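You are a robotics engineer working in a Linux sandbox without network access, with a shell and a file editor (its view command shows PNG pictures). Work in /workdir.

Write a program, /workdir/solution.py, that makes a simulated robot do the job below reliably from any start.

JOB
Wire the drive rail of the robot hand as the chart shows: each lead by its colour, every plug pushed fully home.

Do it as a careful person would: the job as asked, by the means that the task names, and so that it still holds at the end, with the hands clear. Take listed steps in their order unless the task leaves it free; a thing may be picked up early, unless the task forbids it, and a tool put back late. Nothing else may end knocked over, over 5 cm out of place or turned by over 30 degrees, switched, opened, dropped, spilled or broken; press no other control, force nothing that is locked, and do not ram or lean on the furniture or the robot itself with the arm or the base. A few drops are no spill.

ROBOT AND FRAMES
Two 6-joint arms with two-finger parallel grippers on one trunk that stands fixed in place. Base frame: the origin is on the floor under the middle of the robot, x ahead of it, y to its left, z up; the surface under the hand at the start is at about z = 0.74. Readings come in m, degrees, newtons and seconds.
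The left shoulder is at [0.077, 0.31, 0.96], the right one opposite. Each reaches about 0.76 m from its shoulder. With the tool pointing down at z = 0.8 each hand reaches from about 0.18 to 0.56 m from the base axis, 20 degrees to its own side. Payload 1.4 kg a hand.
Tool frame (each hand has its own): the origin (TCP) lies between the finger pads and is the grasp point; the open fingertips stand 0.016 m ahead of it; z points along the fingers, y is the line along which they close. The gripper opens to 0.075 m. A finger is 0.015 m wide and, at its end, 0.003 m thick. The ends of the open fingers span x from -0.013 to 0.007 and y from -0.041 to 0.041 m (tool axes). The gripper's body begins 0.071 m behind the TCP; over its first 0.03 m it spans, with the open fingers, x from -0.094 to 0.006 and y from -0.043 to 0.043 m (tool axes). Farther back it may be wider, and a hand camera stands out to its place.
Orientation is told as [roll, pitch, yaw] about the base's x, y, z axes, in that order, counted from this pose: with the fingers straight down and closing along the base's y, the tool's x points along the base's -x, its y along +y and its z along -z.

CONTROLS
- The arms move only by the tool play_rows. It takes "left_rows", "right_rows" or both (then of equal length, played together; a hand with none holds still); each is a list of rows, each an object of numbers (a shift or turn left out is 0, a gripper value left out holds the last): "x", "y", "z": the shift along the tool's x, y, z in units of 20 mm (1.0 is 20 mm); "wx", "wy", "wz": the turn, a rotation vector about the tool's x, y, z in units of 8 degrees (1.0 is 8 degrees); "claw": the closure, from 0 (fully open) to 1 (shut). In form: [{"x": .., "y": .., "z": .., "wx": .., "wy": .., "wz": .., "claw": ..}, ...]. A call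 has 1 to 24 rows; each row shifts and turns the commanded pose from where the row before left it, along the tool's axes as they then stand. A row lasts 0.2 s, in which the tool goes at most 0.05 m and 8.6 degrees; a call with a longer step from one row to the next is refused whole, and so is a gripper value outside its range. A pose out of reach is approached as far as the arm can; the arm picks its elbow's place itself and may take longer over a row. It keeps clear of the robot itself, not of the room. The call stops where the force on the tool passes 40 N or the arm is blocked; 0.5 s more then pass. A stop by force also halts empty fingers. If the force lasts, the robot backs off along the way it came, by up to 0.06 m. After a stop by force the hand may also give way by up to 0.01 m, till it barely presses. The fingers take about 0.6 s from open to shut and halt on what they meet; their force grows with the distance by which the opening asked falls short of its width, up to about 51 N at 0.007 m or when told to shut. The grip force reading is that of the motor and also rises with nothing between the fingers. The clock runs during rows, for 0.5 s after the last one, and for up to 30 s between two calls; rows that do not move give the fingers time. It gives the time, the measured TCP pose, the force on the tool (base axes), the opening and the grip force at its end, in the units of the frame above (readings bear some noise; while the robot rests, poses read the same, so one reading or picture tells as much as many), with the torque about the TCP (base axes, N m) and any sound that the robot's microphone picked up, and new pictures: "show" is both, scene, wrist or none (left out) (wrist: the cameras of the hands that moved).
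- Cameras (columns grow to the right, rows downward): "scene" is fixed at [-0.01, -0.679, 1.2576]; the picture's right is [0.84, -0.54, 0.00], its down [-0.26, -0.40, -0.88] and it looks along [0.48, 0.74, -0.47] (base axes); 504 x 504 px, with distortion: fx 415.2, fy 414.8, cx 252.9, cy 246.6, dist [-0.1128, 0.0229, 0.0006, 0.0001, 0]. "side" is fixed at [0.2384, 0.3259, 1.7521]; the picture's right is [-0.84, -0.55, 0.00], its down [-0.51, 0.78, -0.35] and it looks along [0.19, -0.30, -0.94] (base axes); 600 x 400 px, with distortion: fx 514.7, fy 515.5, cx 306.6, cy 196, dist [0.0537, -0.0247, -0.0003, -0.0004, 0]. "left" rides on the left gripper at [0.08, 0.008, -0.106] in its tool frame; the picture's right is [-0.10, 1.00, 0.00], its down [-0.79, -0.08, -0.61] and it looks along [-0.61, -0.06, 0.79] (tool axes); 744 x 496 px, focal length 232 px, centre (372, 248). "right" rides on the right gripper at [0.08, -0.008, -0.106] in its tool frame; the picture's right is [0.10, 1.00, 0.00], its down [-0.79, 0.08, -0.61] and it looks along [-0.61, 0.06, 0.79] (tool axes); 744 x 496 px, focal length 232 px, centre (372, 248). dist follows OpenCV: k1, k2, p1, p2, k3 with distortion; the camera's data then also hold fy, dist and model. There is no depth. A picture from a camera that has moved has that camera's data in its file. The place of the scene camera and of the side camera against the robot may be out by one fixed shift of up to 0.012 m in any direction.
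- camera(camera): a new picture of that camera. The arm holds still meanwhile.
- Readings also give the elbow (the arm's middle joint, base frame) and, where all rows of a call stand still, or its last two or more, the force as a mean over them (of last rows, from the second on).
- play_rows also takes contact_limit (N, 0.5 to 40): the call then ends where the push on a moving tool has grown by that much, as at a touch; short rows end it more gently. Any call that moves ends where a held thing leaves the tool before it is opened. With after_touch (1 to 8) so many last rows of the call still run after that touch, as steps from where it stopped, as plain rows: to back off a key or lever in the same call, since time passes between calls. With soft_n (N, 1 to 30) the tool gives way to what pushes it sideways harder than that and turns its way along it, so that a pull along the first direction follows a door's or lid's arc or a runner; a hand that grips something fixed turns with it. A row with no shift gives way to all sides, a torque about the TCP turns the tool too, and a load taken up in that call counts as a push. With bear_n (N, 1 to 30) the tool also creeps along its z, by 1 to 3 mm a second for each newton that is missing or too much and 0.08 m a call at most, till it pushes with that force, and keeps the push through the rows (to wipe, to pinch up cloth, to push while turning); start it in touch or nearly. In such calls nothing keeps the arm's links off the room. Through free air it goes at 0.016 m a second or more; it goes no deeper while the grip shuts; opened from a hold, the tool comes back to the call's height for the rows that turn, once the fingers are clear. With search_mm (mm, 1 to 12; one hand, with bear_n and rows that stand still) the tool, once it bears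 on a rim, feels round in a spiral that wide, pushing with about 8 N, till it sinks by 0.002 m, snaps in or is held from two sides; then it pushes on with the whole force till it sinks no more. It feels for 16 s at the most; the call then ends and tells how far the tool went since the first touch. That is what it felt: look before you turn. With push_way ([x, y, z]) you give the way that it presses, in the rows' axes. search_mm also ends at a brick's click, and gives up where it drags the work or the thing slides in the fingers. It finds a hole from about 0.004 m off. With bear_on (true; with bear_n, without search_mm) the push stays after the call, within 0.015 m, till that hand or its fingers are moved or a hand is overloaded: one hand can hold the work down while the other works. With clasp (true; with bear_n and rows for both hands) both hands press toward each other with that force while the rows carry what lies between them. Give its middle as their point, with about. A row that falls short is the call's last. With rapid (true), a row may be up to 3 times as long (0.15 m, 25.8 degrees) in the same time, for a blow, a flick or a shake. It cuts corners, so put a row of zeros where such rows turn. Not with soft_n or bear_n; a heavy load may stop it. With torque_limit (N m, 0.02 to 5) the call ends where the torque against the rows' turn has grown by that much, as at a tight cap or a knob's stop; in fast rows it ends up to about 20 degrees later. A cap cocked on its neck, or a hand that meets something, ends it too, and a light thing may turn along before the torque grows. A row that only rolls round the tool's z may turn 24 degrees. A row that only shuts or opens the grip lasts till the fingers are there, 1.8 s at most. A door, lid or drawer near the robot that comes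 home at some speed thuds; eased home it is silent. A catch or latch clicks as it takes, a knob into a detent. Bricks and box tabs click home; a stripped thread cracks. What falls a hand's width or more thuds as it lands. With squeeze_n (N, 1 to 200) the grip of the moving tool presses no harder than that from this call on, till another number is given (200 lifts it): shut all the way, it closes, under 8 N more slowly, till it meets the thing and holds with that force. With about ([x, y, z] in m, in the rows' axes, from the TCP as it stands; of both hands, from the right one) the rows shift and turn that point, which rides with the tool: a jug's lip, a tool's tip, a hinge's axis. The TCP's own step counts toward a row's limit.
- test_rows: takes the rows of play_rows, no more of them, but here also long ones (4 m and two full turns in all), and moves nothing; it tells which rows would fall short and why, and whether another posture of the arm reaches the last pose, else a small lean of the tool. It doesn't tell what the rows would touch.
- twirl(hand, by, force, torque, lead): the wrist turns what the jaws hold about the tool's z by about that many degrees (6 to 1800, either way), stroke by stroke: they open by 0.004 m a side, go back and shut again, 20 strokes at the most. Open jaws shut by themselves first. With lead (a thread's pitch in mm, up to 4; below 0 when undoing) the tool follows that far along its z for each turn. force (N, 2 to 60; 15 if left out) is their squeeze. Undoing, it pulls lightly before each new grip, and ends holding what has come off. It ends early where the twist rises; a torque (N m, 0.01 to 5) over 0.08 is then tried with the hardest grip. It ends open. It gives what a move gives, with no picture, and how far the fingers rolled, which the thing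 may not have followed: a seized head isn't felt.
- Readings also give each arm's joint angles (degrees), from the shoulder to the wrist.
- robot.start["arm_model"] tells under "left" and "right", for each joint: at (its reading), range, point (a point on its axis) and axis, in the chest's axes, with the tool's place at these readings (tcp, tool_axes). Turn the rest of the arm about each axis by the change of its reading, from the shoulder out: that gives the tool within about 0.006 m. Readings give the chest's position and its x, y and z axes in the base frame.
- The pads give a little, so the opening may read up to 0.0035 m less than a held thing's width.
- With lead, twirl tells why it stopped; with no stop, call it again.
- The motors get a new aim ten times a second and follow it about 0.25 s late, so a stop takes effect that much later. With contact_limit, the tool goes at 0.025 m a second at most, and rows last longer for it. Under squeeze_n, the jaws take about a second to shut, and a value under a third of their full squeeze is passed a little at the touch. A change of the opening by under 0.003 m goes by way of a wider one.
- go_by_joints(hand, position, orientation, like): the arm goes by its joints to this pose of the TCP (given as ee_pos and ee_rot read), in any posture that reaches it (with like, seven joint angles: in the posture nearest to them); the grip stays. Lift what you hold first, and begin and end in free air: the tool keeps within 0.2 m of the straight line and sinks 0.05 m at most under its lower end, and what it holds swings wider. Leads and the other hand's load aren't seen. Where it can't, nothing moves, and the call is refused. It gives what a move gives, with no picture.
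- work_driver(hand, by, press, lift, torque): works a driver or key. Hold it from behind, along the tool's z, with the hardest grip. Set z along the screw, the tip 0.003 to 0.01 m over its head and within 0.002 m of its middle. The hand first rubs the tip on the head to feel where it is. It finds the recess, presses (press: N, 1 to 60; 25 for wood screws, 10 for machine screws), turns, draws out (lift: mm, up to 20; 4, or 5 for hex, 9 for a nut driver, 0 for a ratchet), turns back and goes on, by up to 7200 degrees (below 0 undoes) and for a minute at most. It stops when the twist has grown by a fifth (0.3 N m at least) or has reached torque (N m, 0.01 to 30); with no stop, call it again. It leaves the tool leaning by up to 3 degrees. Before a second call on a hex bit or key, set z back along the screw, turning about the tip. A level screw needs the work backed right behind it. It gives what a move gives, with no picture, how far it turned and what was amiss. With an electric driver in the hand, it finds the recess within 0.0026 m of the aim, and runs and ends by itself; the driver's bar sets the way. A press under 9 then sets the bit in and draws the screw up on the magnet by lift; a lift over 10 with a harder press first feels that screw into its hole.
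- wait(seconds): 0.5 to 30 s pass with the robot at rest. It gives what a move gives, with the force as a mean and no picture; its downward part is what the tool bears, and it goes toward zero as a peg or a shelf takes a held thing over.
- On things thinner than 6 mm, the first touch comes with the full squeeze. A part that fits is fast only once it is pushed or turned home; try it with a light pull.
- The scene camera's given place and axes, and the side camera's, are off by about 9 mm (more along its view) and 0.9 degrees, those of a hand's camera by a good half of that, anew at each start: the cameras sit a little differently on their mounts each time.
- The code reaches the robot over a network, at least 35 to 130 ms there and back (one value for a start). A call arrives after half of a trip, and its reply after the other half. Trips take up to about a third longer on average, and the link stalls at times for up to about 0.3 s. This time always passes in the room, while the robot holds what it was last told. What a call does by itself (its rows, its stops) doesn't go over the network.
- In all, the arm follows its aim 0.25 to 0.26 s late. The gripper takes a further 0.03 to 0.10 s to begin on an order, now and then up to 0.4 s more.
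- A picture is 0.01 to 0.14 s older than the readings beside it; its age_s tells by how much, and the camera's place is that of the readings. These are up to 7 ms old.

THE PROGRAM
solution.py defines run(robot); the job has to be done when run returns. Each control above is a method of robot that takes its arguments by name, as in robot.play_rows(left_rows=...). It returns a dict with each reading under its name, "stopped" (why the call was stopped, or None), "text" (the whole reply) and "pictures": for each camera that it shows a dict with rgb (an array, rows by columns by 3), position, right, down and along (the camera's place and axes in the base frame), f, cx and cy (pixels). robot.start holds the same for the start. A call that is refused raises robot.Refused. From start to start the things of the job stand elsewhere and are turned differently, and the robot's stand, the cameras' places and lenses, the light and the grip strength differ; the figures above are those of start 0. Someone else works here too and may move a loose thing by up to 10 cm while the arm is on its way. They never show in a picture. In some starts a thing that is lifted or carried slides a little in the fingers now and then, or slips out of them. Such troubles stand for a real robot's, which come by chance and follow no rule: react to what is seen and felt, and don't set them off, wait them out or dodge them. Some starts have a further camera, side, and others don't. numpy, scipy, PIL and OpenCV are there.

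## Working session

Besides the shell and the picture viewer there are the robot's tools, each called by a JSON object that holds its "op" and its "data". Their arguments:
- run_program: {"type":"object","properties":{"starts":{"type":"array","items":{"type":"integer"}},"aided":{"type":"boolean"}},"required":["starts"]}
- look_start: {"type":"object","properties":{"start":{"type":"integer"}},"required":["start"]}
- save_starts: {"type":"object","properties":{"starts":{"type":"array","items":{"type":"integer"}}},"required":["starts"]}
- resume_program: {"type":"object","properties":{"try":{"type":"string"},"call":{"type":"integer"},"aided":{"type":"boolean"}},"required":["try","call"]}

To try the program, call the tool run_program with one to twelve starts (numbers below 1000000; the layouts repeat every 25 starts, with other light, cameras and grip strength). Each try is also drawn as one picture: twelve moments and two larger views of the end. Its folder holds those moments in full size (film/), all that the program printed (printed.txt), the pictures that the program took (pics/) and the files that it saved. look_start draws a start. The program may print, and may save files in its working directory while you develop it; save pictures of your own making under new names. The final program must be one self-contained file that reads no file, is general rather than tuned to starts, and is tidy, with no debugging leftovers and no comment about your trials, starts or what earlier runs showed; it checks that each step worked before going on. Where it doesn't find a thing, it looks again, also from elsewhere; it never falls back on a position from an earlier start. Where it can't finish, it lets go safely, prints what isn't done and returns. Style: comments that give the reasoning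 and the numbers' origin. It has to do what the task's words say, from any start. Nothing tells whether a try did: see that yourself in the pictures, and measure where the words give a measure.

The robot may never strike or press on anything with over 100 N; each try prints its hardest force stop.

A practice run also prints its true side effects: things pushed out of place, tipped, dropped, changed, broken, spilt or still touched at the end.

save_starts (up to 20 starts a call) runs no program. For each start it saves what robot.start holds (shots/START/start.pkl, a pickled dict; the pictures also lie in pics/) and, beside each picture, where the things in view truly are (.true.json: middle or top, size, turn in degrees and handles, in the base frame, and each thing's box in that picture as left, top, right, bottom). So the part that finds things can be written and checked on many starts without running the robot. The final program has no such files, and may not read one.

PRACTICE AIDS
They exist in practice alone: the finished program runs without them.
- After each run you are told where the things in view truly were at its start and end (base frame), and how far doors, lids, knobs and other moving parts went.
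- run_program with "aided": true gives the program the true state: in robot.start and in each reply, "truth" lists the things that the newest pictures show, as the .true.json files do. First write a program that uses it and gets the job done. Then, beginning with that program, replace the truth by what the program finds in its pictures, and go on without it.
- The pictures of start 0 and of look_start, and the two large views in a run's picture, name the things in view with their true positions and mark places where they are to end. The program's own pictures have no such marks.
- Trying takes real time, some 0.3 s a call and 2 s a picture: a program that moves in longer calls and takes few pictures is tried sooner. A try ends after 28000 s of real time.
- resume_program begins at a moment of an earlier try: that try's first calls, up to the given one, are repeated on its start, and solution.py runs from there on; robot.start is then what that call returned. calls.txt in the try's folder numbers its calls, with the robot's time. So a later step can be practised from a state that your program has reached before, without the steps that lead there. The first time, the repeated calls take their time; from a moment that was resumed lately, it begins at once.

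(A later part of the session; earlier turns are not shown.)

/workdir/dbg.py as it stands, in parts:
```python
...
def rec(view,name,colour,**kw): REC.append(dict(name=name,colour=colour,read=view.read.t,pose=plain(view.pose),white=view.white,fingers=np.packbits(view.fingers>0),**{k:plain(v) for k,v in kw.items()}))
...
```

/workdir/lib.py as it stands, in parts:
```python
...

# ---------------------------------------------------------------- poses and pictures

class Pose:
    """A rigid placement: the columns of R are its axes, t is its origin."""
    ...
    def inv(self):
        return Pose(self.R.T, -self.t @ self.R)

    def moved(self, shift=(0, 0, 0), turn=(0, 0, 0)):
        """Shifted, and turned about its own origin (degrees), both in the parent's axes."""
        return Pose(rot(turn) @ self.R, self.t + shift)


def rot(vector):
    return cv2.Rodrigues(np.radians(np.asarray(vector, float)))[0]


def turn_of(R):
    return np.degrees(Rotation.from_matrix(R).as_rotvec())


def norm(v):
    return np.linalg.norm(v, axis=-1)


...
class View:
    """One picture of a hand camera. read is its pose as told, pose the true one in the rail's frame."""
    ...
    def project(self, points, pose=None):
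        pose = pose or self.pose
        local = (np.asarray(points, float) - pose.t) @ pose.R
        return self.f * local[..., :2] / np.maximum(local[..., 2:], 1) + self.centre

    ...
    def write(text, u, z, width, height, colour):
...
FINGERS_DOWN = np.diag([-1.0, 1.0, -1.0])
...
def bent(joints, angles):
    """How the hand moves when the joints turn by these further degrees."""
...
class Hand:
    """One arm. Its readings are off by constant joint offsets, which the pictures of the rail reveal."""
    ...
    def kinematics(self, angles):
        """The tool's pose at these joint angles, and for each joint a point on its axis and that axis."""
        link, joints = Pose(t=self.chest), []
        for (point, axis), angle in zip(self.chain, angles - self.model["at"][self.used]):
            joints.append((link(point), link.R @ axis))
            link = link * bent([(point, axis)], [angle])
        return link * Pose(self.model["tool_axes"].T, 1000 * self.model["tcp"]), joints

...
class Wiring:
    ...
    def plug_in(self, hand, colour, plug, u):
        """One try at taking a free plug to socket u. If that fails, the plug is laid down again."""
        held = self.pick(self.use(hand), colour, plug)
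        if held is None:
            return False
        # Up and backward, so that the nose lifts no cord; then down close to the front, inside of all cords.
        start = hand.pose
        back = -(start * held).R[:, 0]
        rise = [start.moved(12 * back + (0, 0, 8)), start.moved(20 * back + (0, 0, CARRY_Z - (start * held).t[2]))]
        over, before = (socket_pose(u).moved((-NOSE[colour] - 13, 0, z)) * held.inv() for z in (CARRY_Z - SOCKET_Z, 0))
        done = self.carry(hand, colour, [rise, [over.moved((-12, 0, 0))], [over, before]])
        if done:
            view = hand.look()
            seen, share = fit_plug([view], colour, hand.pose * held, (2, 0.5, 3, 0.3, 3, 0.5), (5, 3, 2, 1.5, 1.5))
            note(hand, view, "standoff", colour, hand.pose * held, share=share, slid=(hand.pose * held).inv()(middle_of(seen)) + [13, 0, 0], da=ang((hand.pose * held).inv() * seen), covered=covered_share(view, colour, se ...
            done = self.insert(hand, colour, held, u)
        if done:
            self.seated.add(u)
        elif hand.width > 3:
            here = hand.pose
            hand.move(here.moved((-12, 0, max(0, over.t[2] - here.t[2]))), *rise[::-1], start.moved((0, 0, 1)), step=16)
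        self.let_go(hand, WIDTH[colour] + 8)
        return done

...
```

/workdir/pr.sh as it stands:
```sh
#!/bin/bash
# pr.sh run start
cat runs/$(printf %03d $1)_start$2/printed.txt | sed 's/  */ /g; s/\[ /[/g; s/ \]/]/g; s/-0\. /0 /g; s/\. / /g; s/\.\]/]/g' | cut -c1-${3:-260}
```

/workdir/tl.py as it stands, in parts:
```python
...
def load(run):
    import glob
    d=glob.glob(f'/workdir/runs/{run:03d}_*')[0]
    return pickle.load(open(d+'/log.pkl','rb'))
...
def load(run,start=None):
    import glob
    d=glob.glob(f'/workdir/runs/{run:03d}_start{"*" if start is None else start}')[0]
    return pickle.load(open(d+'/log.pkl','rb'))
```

```bash
cd /workdir && cat > m26.py <<'E'
from lib import *
import pickle,sys
np.set_printoptions(suppress=True,linewidth=200,precision=1)
def tang(P): return Rotation.from_matrix(P.R @ FINGERS_DOWN).as_euler('xyz', degrees=True)
st=sys.argv[1]; D=pickle.load(open(f'sight_12_{st}.pkl','rb'))
class X: pass
r=X(); r.start=pickle.load(open(f'shots/{st}/start.pkl','rb')); H={s:Hand(r,s) for s in('left','right')}
V=View(r.start['pictures']['left'])
for o in D:
    h=H[o['side']]; o['rd']=Pose(*o['read']); o['P']=Pose(*o['pose']); o['J']=h.kinematics(o['q'])[1]; o['tool']=o['rd']*h.mount.inv()
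    # gravity torque shape: lever of a mass at the hand
    com=o['tool']((-20,0,-110)); o['g']=np.array([a@np.cross(com-p,[0,0,-1]) for p,a in o['J']])/100
    if o['n']>=8:
        f=lambda x:(V.project(o['pts'],o['P'].moved(x[:3],x[3:]))-o['pix']).ravel()
        Jm=np.array([(f(s)-f(0*s))/.01 for s in .01*np.eye(6)]).T
        C=np.linalg.inv(Jm.T@Jm/.3**2+np.diag(1/np.repeat([20,4],3)**2)); o['C']=C
S=[o for o in D if o['n']>=12 and o['name'] not in('home','again')]
def model(x,o,k):
    base=Pose(rot((x[4],x[5],x[3])),x[:3]); e=x[6:].reshape(2,-1)[int(o['side']=='right')]
    return base*bent(o['J'],e[:6]+e[12:18]*o['g'])*o['rd']*Pose(rot(e[9:12]),e[6:9])
def fit(S,grav,tilt=1e-3,Q=(.6,.12)):
    us=np.r_[1e3,1e3,5,1e3,tilt,tilt,np.tile([1,1,1,3,3,3,4,4,4,.5,.5,.5,*[grav]*6],2)]
    W=[np.linalg.cholesky(np.linalg.inv(o['C']+np.diag(np.repeat(Q,3)**2))).T for o in S]
    x0=np.r_[S[0]['P'].t-S[0]['rd'].t,np.zeros(39)]; x0[2]=-740
    def f(x): return np.concatenate([(x-x0)/us]+[w@res(x,o) for w,o in zip(W,S)])
    s=least_squares(f,x0,max_nfev=5); return s.x,2*s.cost/len(S)/6
def res(x,o):
    p=model(x,o,0); return np.r_[o['P'].t-p.t,turn_of(o['P'].R@p.R.T)]
def tcp_res(x,o):
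    m=H[o['side']].mount.inv(); return (o['P']*m).t-(model(x,o,0)*m).t
for name,sub,grav in(('cal only',[o for o in S if o['name']=='cal'],1e-3),('all',S,1e-3),('all+grav',S,1)):
    x,c=fit(sub,grav); print(name,'chi',round(c,2),'base',x[:4]); print(x[6:].reshape(2,-1))
    e=np.array([tcp_res(x,o) for o in S]); yaw=np.array([abs(tang(o['tool'])[2]) for o in S]); low=np.array([o['name'] in('hover','shut','pinch','standoff') for o in S])
    for lab,m in(('high',~low),('low',low&(yaw<20)),('yawed',yaw>=20)): print('  ',lab,m.sum(),'mean',e[m].mean(0),'sd',e[m].std(0))
    print('   n=0 z:',[round((model(x,o,0)*H[o['side']].mount.inv()).t[2]-(Pose(*o['used'])*H[o['side']].mount.inv()).t[2],1) for o in D if o['n']<8 and o['name'] in('hover','pinch','shut')])
E
python m26.py 4 | sed 's/np.float64//g; s/[()]//g'; python m26.py 0 | sed 's/np.float64//g; s/[()]//g'
```

```text
cal only chi 0.42 base [-489.5 -388.6 -739.7   -0.2]
[[ 0.3 -0.   0.6  1.5  1.4 -0.2 -0.   3.5  4.9 -0.6  0.   0.   0.   0.   0.  -0.   0.   0. ]
 [ 0.5  0.4  0.2  1.7  1.1  1.4  0.6  3.6  7.4 -1.1  0.1  0.1 -0.   0.  -0.  -0.   0.   0. ]]
   high 88 mean [-0.5  0.1 -0.1] sd [0.7 0.4 0.8]
   low 35 mean [ 1.7  0.5 -0.1] sd [0.6 0.7 1.2]
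   yawed 2 mean [ 3.3 -2.2  0.7] sd [0.3 0.6 0.6]
   n=0 z: [-1.7, -1.6, -1.7, -0.9, -1.9, -1.8, -0.9, -1.5, -1.2, -1.7, -1.6, 0.1, 0.1, 0.1, 0.1, 0.1, 0.1]
all chi 0.74 base [-487.7 -386.  -737.6    0.1]
[[ 0.6 -0.   0.4  1.8  1.5 -0.1 -2.6  2.3  6.4 -0.5 -0.1  0.1  0.   0.   0.   0.   0.   0. ]
 [ 0.4  0.1  0.3  1.9  1.1  1.3 -1.9  0.3  7.4 -1.1  0.   0.2 -0.   0.   0.  -0.   0.   0. ]]
   high 88 mean [-0.6 -0.1 -0.7] sd [0.7 0.5 0.7]
   low 35 mean [ 0.3  0.3 -0.2] sd [0.5 0.6 0.9]
   yawed 2 mean [ 0.8 -2.2  0.1] sd [0.  0.4 0.3]
   n=0 z: [-1.7, -1.4, -1.6, -0.4, -1.8, -1.7, -0.5, -1.5, -1.1, -1.2, -1.1, 1.2, 1.2, 1.2, 1.2, 1.2, 1.2]
all+grav chi 0.65 base [-488.4 -385.1 -736.4    0.2]
[[ 0.7 -0.  -0.1  1.7  1.4 -0.1 -3.5  1.5  8.1 -0.5 -0.1  0.1  0.  -0.   0.2  0.4  1.   0.1]
 [ 0.3 -0.1 -0.   1.7  1.1  1.3 -2.5 -0.6  8.  -1.   0.1  0.2 -0.   0.   0.2  0.2  1.3  0.5]]
   high 88 mean [-0.4 -0.  -0.5] sd [0.5 0.5 0.7]
   low 35 mean [ 0.2  0.2 -0.4] sd [0.3 0.6 1.1]
   yawed 2 mean [ 0.6 -2.2  0.3] sd [0.1 0.5 0.2]
   n=0 z: [-1.6, -1.2, -1.5, 0.0, -1.7, -1.7, -0.1, -1.4, -1.0, -1.1, -0.8, 0.7, 0.7, 0.7, 0.7, 0.7, 0.6]
cal only chi 0.5 base [-550.  -284.  -739.6   -0.1]
[[ 0.3 -0.  -0.  -0.7  0.9  2.9 -3.  -1.8 -3.1 -0.6  0.1  0.1  0.   0.   0.   0.   0.   0. ]
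 [-0.   0.6 -0.5  0.4 -0.2 -2.   2.1  3.3  0.6 -1.3  0.3  0.1 -0.   0.  -0.  -0.   0.   0. ]]
   high 61 mean [-0.4  0.2  0.2] sd [0.8 0.7 1. ]
   low 30 mean [ 1.4 -0.   0.9] sd [0.7 0.7 0.8]
   yawed 7 mean [2.5 0.2 0.6] sd [0.8 1.2 0.8]
   n=0 z: [-1.6, -1.8]
all chi 1.02 base [-547.5 -282.7 -737.5    0.1]
[[ 0.6  0.1 -0.1 -0.8  1.   3.  -3.4 -2.3 -3.7 -0.2  0.1  0.1  0.   0.   0.   0.   0.  -0. ]
 [-0.2  0.2 -0.2  0.3  0.1 -2.1  1.5  1.6 -0.2 -0.8  0.5  0.2 -0.   0.   0.  -0.   0.   0. ]]
   high 61 mean [-0.9  0.1 -1.2] sd [0.7 0.7 0.9]
   low 30 mean [ 0.1 -0.1 -0.1] sd [0.5 0.7 0.6]
   yawed 7 mean [ 0.9 -0.  -0.3] sd [0.5 0.5 0.8]
   n=0 z: [0.2, -0.5]
all+grav chi 0.85 base [-547.9 -282.3 -735.6    0.1]
[[ 0.6 -0.1 -0.6 -0.9  1.1  3.1 -3.9 -4.  -2.2 -0.2  0.1  0.1 -0.   0.   0.2  0.4  0.7 -0.2]
 [-0.2 -0.  -0.8  0.1 -0.  -2.2  1.6  0.   1.  -0.7  0.4  0.2  0.   0.   0.3  0.3  2.8  0.8]]
   high 61 mean [-0.7  0.1 -0.9] sd [0.6 0.7 0.9]
   low 30 mean [ 0.1 -0.2 -0.1] sd [0.3 0.7 0.6]
   yawed 7 mean [ 0.5  0.1 -0.7] sd [0.5 0.6 0.8]
   n=0 z: [0.5, -0.2]
```

```bash
cd /workdir && ./pr.sh 12 4 170 | grep -A200 'm28 ' | grep -B200 'm43 ' | grep -vE 'partner' | sed "s/\['stops so far.*//" | head -40; ./pr.sh 12 4 170 | grep -A200 'm57 ' | grep -E 'pinch' | sed "s/\['stops so far.*//"
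```

```text
 m28 green 669 crowd 0.000 right [-135.6 -711.1 7.1] [-0.1 0.2 -78.8] gb n 25
 447 r d40 hover: [-137.3 -725.6 8.2] [-0.1 0 -79.7] share 0.43 moved [-4.2 -1.7 1.2] w 24.7 n 0 
 451 r d41 shut: [-139.3 -729.4 10.9] [-0.8 0 -79.6] share 0.36 heel 3.31 covered 0.00 held [-16.6 0 22.8] w 14.9 n 0 
 m30 green 669 crowd 0.000 right [-137.6 -711.9 6.9] [-1 0.5 -80.3] gb n 24
 464 r d42 hover: [-139.7 -725.7 8.3] [-2.1 0.4 -82.4] share 0.37 moved [-4.3 -1 1.4] w 25.2 n 0 
 m32 green 669 crowd 0.000 right [-137.6 -711.9 7] [-0.4 0.4 -79.8] gb n 25
 478 r d43 pinch: [-135.3 -724.7 6.9] [-0.4 0.4 -79.8] to [-147.6 -691.9 7] yaw -45.00 heel [-149.6 -676.3 2.9] pitch [0 -20 -79.9] w 0.0 n 0 
 m34 green 669 crowd 0.000 right [-137.3 -711.7 6.9] [-0.4 0.2 -83.2] g n 24
 493 r d44 hover: [-140.2 -725.5 8.1] [-1.1 0 -84.4] share 0.37 moved [-4.4 -0.8 1.3] w 24.5 n 0 
 m36 green 669 crowd 0.000 right [-137.3 -711.6 7.1] [-0.3 0.2 -82.3] g n 24
 504 r d45 hover: [-139.9 -725.6 8.4] [-0.5 0 -83.1] share 0.38 moved [-4.3 -1.1 1.3] w 25.2 n 0 
 m38 green 669 crowd 0.000 right [-137.3 -711.6 7] [-1 -0.1 -83.1] gb n 24
 520 r d46 pinch: [-135.7 -724.5 7] [-1 -0.1 -83.1] to [-147.3 -691.6 7] yaw -45.00 heel [-142.2 -674.7 1.3] pitch [0 -20 -77.8] w 2.4 n 0 
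 m40 green 669 crowd 0.000 right [-156.8 -701 7] [-1 -0.3 -87.1] gbb n 26
 535 r d47 hover: [-160.9 -714.6 8.2] [-1.4 -0.5 -88.6] share 0.33 moved [-4.7 -0.6 1.2] w 25.2 n 0 
 m42 green 669 crowd 0.000 right [-156.8 -700.9 6.9] [-0.7 -0.8 -86.7] gbb n 26
 547 r d48 hover: [-160.6 -714.5 8.5] [-1.6 -1 -88] share 0.35 moved [-4.6 -0.6 1.4] w 25.0 n 0 
 m43 done [630.4] len 294/320 ygbb n 35
 763 l d69 pinch: [-48.5 -212.8 7.3] [0 -0.5 27.5] to [-120 -288.8 7] yaw 27.52 heel [-101.7 -246.1 1.2] pitch [0 -20 30.5] w 2.2 n 8 
 786 l d70 pinch: [-127.6 -220.6 7.4] [0 -0.6 71.1] to [-151.8 -242.9 7] yaw 45.00 heel [-140.1 -268.7 0.8] pitch [0 -20 70.9] w 1.9 n 6 
 808 r d71 pinch: [-159.5 -213.2 7.7] [-0.1 -0.9 79.5] to [-181.9 -236 7] yaw 45.00 heel [-169.7 -263.6 2.4] pitch [0 -20 79.9] w 0.0 n 0 
 830 r d72 pinch: [-160.7 -210.5 8.4] [-0.1 -1 79.6] to [-183 -233.3 7] yaw 45.00 heel [-169.7 -260.9 2.6] pitch [0 -20 79.3] w 0.0 n 0 
 853 r d73 pinch: [-162.5 -207.3 8] [-0.1 -0.8 81.3] to [-184.5 -230.2 7] yaw 45.00 heel [-174.7 -259.4 5] pitch [0 -20 81.1] w 0.0 n 0 
 876 r d74 pinch: [-161.8 -207.2 8.2] [-0.1 -0.9 81.7] to [-183.6 -230 7] yaw 45.00 heel [-169 -259.1 2.4] pitch [0 -20 81.5] w 0.0 n 0 
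 900 r d75 pinch: [-164.2 -203.2 7.7] [-0.1 -1.2 80.3] to [-186.4 -226 7] yaw 45.00 heel [-177.2 -255.3 5] pitch [0 -20 80.7] w 0.0 n 0 
 923 r d76 pinch: [-164.5 -202.7 8.2] [-0.1 -0.8 81.7] to [-186.3 -225.5 7] yaw 45.00 heel [-176 -254.9 4.9] pitch [0 -20 81.4] w 0.0 n 0 
```

```bash
cd /workdir && cat >> m26.py <<'E'
for side in H:
    o=next(o for o in D if o['side']==side and o['rec'] and 'lens' in o['rec']); L=Pose(*o['rec']['lens'][1:]); m=H[side].mount
    for name,sub,grav in(('cal',[o for o in S if o['name']=='cal'],1e-3),('all',S,1e-3),('grav',S,1)):
        x,c=fit(sub,grav); e=x[6:].reshape(2,-1)[int(side=='right')]; T=m*Pose(rot(e[9:12]),e[6:9])
        tip=np.array([0,0,10.]); print(side,name,'tip in cam: lens',L.inv()(tip)-m.inv()(tip),'model',T.inv()(tip)-m.inv()(tip))
E
(python m26.py 4 | grep 'tip in' > /tmp/a; ) & python m26.py 0 | grep 'tip in'; wait; cat /tmp/a
```

```text
left cal tip in cam: lens [3.5 1.4 2.5] model [2.7 0.3 3. ]
left all tip in cam: lens [3.5 1.4 2.5] model [3.  1.8 3.7]
left grav tip in cam: lens [3.5 1.4 2.5] model [3.6 3.6 2.2]
right cal tip in cam: lens [-3.5 -2.2  1.3] model [-2.9 -6.4 -0.9]
right all tip in cam: lens [-3.5 -2.2  1.3] model [-2.6 -3.5  0.1]
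right grav tip in cam: lens [-3.5 -2.2  1.3] model [-2.7 -1.8 -1.1]
left cal tip in cam: lens [ 2.2 -2.9 -4.9] model [-0.  -5.1 -5. ]
left all tip in cam: lens [ 2.2 -2.9 -4.9] model [ 2.8 -3.6 -6.5]
left grav tip in cam: lens [ 2.2 -2.9 -4.9] model [ 3.7 -2.7 -8.2]
right cal tip in cam: lens [ 1.6 -2.  -6.9] model [-0.9 -6.3 -7.6]
right all tip in cam: lens [ 1.6 -2.  -6.9] model [ 1.8 -2.8 -7.6]
right grav tip in cam: lens [ 1.6 -2.  -6.9] model [ 2.3 -1.7 -8.2]
```

```bash
cd /workdir && python - <<'E'
s=open('m26.py').read().split("for name,sub,grav in(('cal only'")[0]
s=s.replace("def f(x): return np.concatenate([(x-x0)/us]+","def f(x): return np.concatenate([(x-x0)/us,fing(x)]+")
s+='''
L={side:Pose(*next(o for o in D if o['side']==side and o['rec'] and 'lens' in o['rec'])['rec']['lens'][1:]) for side in H}
def fing(x):
    out=[]
    for k,side in enumerate(H):
        e=x[6:].reshape(2,-1)[k]; T=H[side].mount*Pose(rot(e[9:12]),e[6:9]); out+=list((T.inv()([0,0,10.])-L[side].inv()([0,0,10.]))/.6)
    return out
cal=[o for o in S if o['name']=='cal']
for name,sub,grav in(('cal+f',cal,1e-3),('cal+f+grav',cal,.7),('30+f+grav',S[:30],.7),('all+f',S,1e-3),('all+f+grav',S,.7)):
    x,c=fit(sub,grav); print(name,'chi',round(c,2),'base',x[:4],end=' ')
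    e=np.array([tcp_res(x,o) for o in S]); yaw=np.array([abs(tang(o['tool'])[2]) for o in S]); low=np.array([o['name'] in('hover','shut','pinch','standoff') for o in S])
    for lab,m in(('high',~low),('low',low&(yaw<20)),('yawed',yaw>=20)): print('|',lab,e[m].mean(0),e[m].std(0),end='')
    print('\\n   n=0:',*[(model(x,o,0)*H[o['side']].mount.inv()).t-(Pose(*o['used'])*H[o['side']].mount.inv()).t for o in D if o['n']<8 and o['name'] in('hover',)][:3])
'''
open('m27.py','w').write(s)
E
(python m27.py 4 > /tmp/a; ) & python m27.py 0; wait; cat /tmp/a
```

```text
cal+f chi 0.63 base [-548.  -283.9 -736.     0.3] | high [-0.4  0.1 -0.1] [0.8 0.7 1. ]| low [ 1.6 -0.   1.1] [0.7 0.7 0.9]| yawed [2.5 0.5 0.6] [0.7 0.4 0.9]
   n=0:
cal+f+grav chi 0.57 base [-548.  -283.9 -736.2    0.3] | high [-0.3  0.1  0.2] [0.9 0.7 1.3]| low [ 1.8 -0.   1.7] [0.7 0.7 1. ]| yawed [2.6 0.6 0.7] [0.7 0.5 1.1]
   n=0:
30+f+grav chi 0.82 base [-548.  -282.9 -737.     0.3] | high [-0.5  0.1 -0.7] [0.8 0.7 1.3]| low [ 0.7 -0.3  0.2] [0.7 0.7 0.8]| yawed [ 1.   0.3 -0.5] [1.4 0.3 0.9]
   n=0:
all+f chi 1.03 base [-547.4 -282.8 -737.1    0.1] | high [-0.9  0.  -1.2] [0.7 0.7 0.9]| low [ 0.1 -0.1 -0.1] [0.5 0.7 0.6]| yawed [ 1.   0.1 -0.3] [0.5 0.3 0.8]
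   n=0:
all+f+grav chi 0.89 base [-547.8 -282.4 -737.2    0.1] | high [-0.8  0.1 -1. ] [0.6 0.7 0.9]| low [ 0.2 -0.1 -0. ] [0.3 0.7 0.6]| yawed [ 0.5  0.3 -0.6] [0.5 0.4 0.8]
   n=0:
cal+f chi 0.53 base [-487.5 -386.3 -735.    -0.1] | high [-0.4  0.1 -0.3] [0.9 0.5 0.8]| low [ 2.1  0.6 -0.3] [0.7 0.7 1.4]| yawed [ 2.1 -1.2  0.8] [0.  0.4 0.4]
   n=0: [-0.   5.9 -1.9] [ 0.2  5.9 -1.9] [ 0.5  6.1 -2.1]
cal+f+grav chi 0.5 base [-487.5 -386.2 -734.8   -0.1] | high [-0.3  0.2 -0.3] [0.9 0.5 0.8]| low [ 1.9  0.6 -0.6] [0.6 0.7 1.6]| yawed [ 2.3 -1.1  1.1] [0.1 0.3 0.5]
   n=0: [-0.   6.1 -1.8] [ 0.2  6.  -1.8] [ 0.4  6.2 -2. ]
30+f+grav chi 0.63 base [-487.4 -385.8 -736.9   -0. ] | high [-0.4 -0.2 -0.4] [0.7 0.5 0.7]| low [ 0.3  0.1 -0.3] [0.4 0.6 1.1]| yawed [ 1.1 -2.1  0.5] [0.1 0.5 0.3]
   n=0: [ 1.3  6.1 -1.8] [ 1.6  6.  -1.7] [ 1.8  6.2 -1.9]
all+f chi 0.75 base [-487.1 -386.1 -737.3    0. ] | high [-0.6 -0.1 -0.8] [0.7 0.5 0.7]| low [ 0.3  0.3 -0.2] [0.5 0.6 1. ]| yawed [ 0.8 -2.   0.1] [0.  0.4 0.3]
   n=0: [ 1.2  6.1 -1.8] [ 1.5  6.  -1.7] [ 1.7  6.3 -1.9]
all+f+grav chi 0.68 base [-487.4 -385.7 -737.2    0.1] | high [-0.5 -0.  -0.7] [0.5 0.5 0.7]| low [ 0.2  0.2 -0.3] [0.4 0.6 1.1]| yawed [ 0.8 -1.9  0.3] [0.1 0.5 0.2]
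   n=0: [ 1.5  6.6 -1.7] [ 1.7  6.6 -1.7] [ 2.   6.8 -1.8]
```

```bash
cd /workdir && python - <<'E'
import pickle,numpy as np
from lib import *
np.set_printoptions(suppress=True,precision=1,linewidth=160)
R,M=pickle.load(open('runs/012_start0/rec.pkl','rb'))
L=[]
for side,a,r,q,f,n,t,txt in M:
    a=Pose(*a[1:]); r=Pose(*r[1:])
    if r.t[2]>800: L.append(np.r_[a.t-r.t,turn_of(a.R@r.R.T)])
L=np.array(L); print(len(L),L.mean(0),L.std(0),np.percentile(norm(L[:,:3]),[50,90,99]),np.percentile(norm(L[:,3:]),[50,90,99]))
print(np.round(norm(L[:,:3])).astype(int).tolist())
E
./pr.sh 12 0 230 | grep -E 'standoff| in ' | sed 's/.*standoff:.*share/share/; s/\[.stops.*//' | head -12
```

```text
116 [-0.2  0.9  0.7  0.1 -0.  -0.2] [1.2 1.9 1.6 0.2 0.2 0.4] [2.6 4.6 5.8] [0.5 0.8 1.1]
[2, 3, 1, 3, 3, 3, 2, 0, 0, 1, 2, 1, 1, 2, 2, 2, 2, 2, 1, 3, 2, 3, 1, 4, 2, 3, 2, 3, 3, 3, 3, 3, 4, 4, 4, 3, 2, 3, 5, 3, 5, 4, 4, 4, 3, 5, 3, 3, 3, 6, 4, 5, 5, 2, 2, 3, 2, 2, 5, 4, 4, 3, 3, 4, 6, 3, 5, 6, 6, 2, 3, 2, 1, 2, 3, 3, 3, 1, 1, 3, 3, 2, 3, 2, 2, 3, 2, 1, 2, 3, 2, 3, 2, 2, 2, 3, 1, 3, 1, 3, 2, 2, 2, 1, 2, 2, 1, 1, 3, 3, 2, 2, 5, 6, 2, 4]
share 0.82 slid [-1.5 0 0.1] da [-0.1 -0.8 0] covered 0.00 w 15.2 n 24 
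 in [-9.1 0 0.1] [-4.6 -0.3 1] [-0.9 -0.2 0.9] F10 [9.3 0.4 2.4] F16 [12.7 0.6 2.8] F21 [17.4 0.9 4]S F26 [19.9 1.6 5] F0 [14.6 -0.7 0.6]
share 0.81 slid [1.2 0.2 -0.5] da [0 0.6 0] covered 0.00 w 14.9 n 28 
 in [-7.7 1.1 0.4] [-5.1 0.5 0.4] [-1.9 -0.8 0.2] F10 [9.4 -0.1 2.3] F16 [12.8 0.1 2.8] F21 [18.2 0.3 4]S F26 [19.4 0.8 5] F0 [14.7 -1.2 0.8]
share 0.76 slid [0.6 0.3 -0.2] da [0 0.1 -0] covered 0.00 w 14.9 n 28 
 in [-8.3 -2.4 -0.3] [-4.5 0.3 -0.6] [-1.7 0.2 0.3] F10 [7.2 -0.2 2.5] F16 [11.1 -0.4 3.3] F21 [14.2 -0.4 3.9] F26 [18.3 -0.8 5.5]S F31 [20.2 -1 6.8] F0 [14.4 -0.8 1.7]
share 0.78 slid [-0.4 0 0.1] da [0 0.5 -0.2] covered 0.00 w 15.2 n 35 
 in [-9.1 -0.5 -0.5] [-3.4 0.1 1.1] [-1.6 0.5 0.3] F10 [8.7 -1.8 2.5] F16 [12.5 -2 3.4] F21 [16.8 -1.9 4.1]S F26 [19.4 -2.3 5] F0 [14.5 -1.5 1]
share 0.81 slid [-0.3 0.1 -0.2] da [-0.1 -1.1 0.1] covered 0.00 w 14.9 n 35 
 in [-10.2 -2.7 -1] [-3.8 0.4 0] [-0.9 0.7 0.6] F10 [8.4 -0.5 2.2] F16 [11.7 -0.5 3.1] F21 [14.1 -1.1 4] F26 [18.8 -1.5 5.2]S F31 [19.5 -1.4 6] F0 [14 -0.8 1.1]
share 0.78 slid [1 0.3 -0.4] da [-0.1 1 0] covered 0.00 w 14.9 n 32 
 in F0 [1.8 -1 -1.5] [-10.8 -1.6 -2.9] [-4.1 0.5 -0.7] [-1.4 -0.1 -1.2] F10 [8.8 -2.1 1.1] F16 [12.4 -3 2.1] F21 [17.4 -3.2 2.9]S F26 [19.6 -3.2 4] F0 [14.7 -2.3 -0.2]
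```

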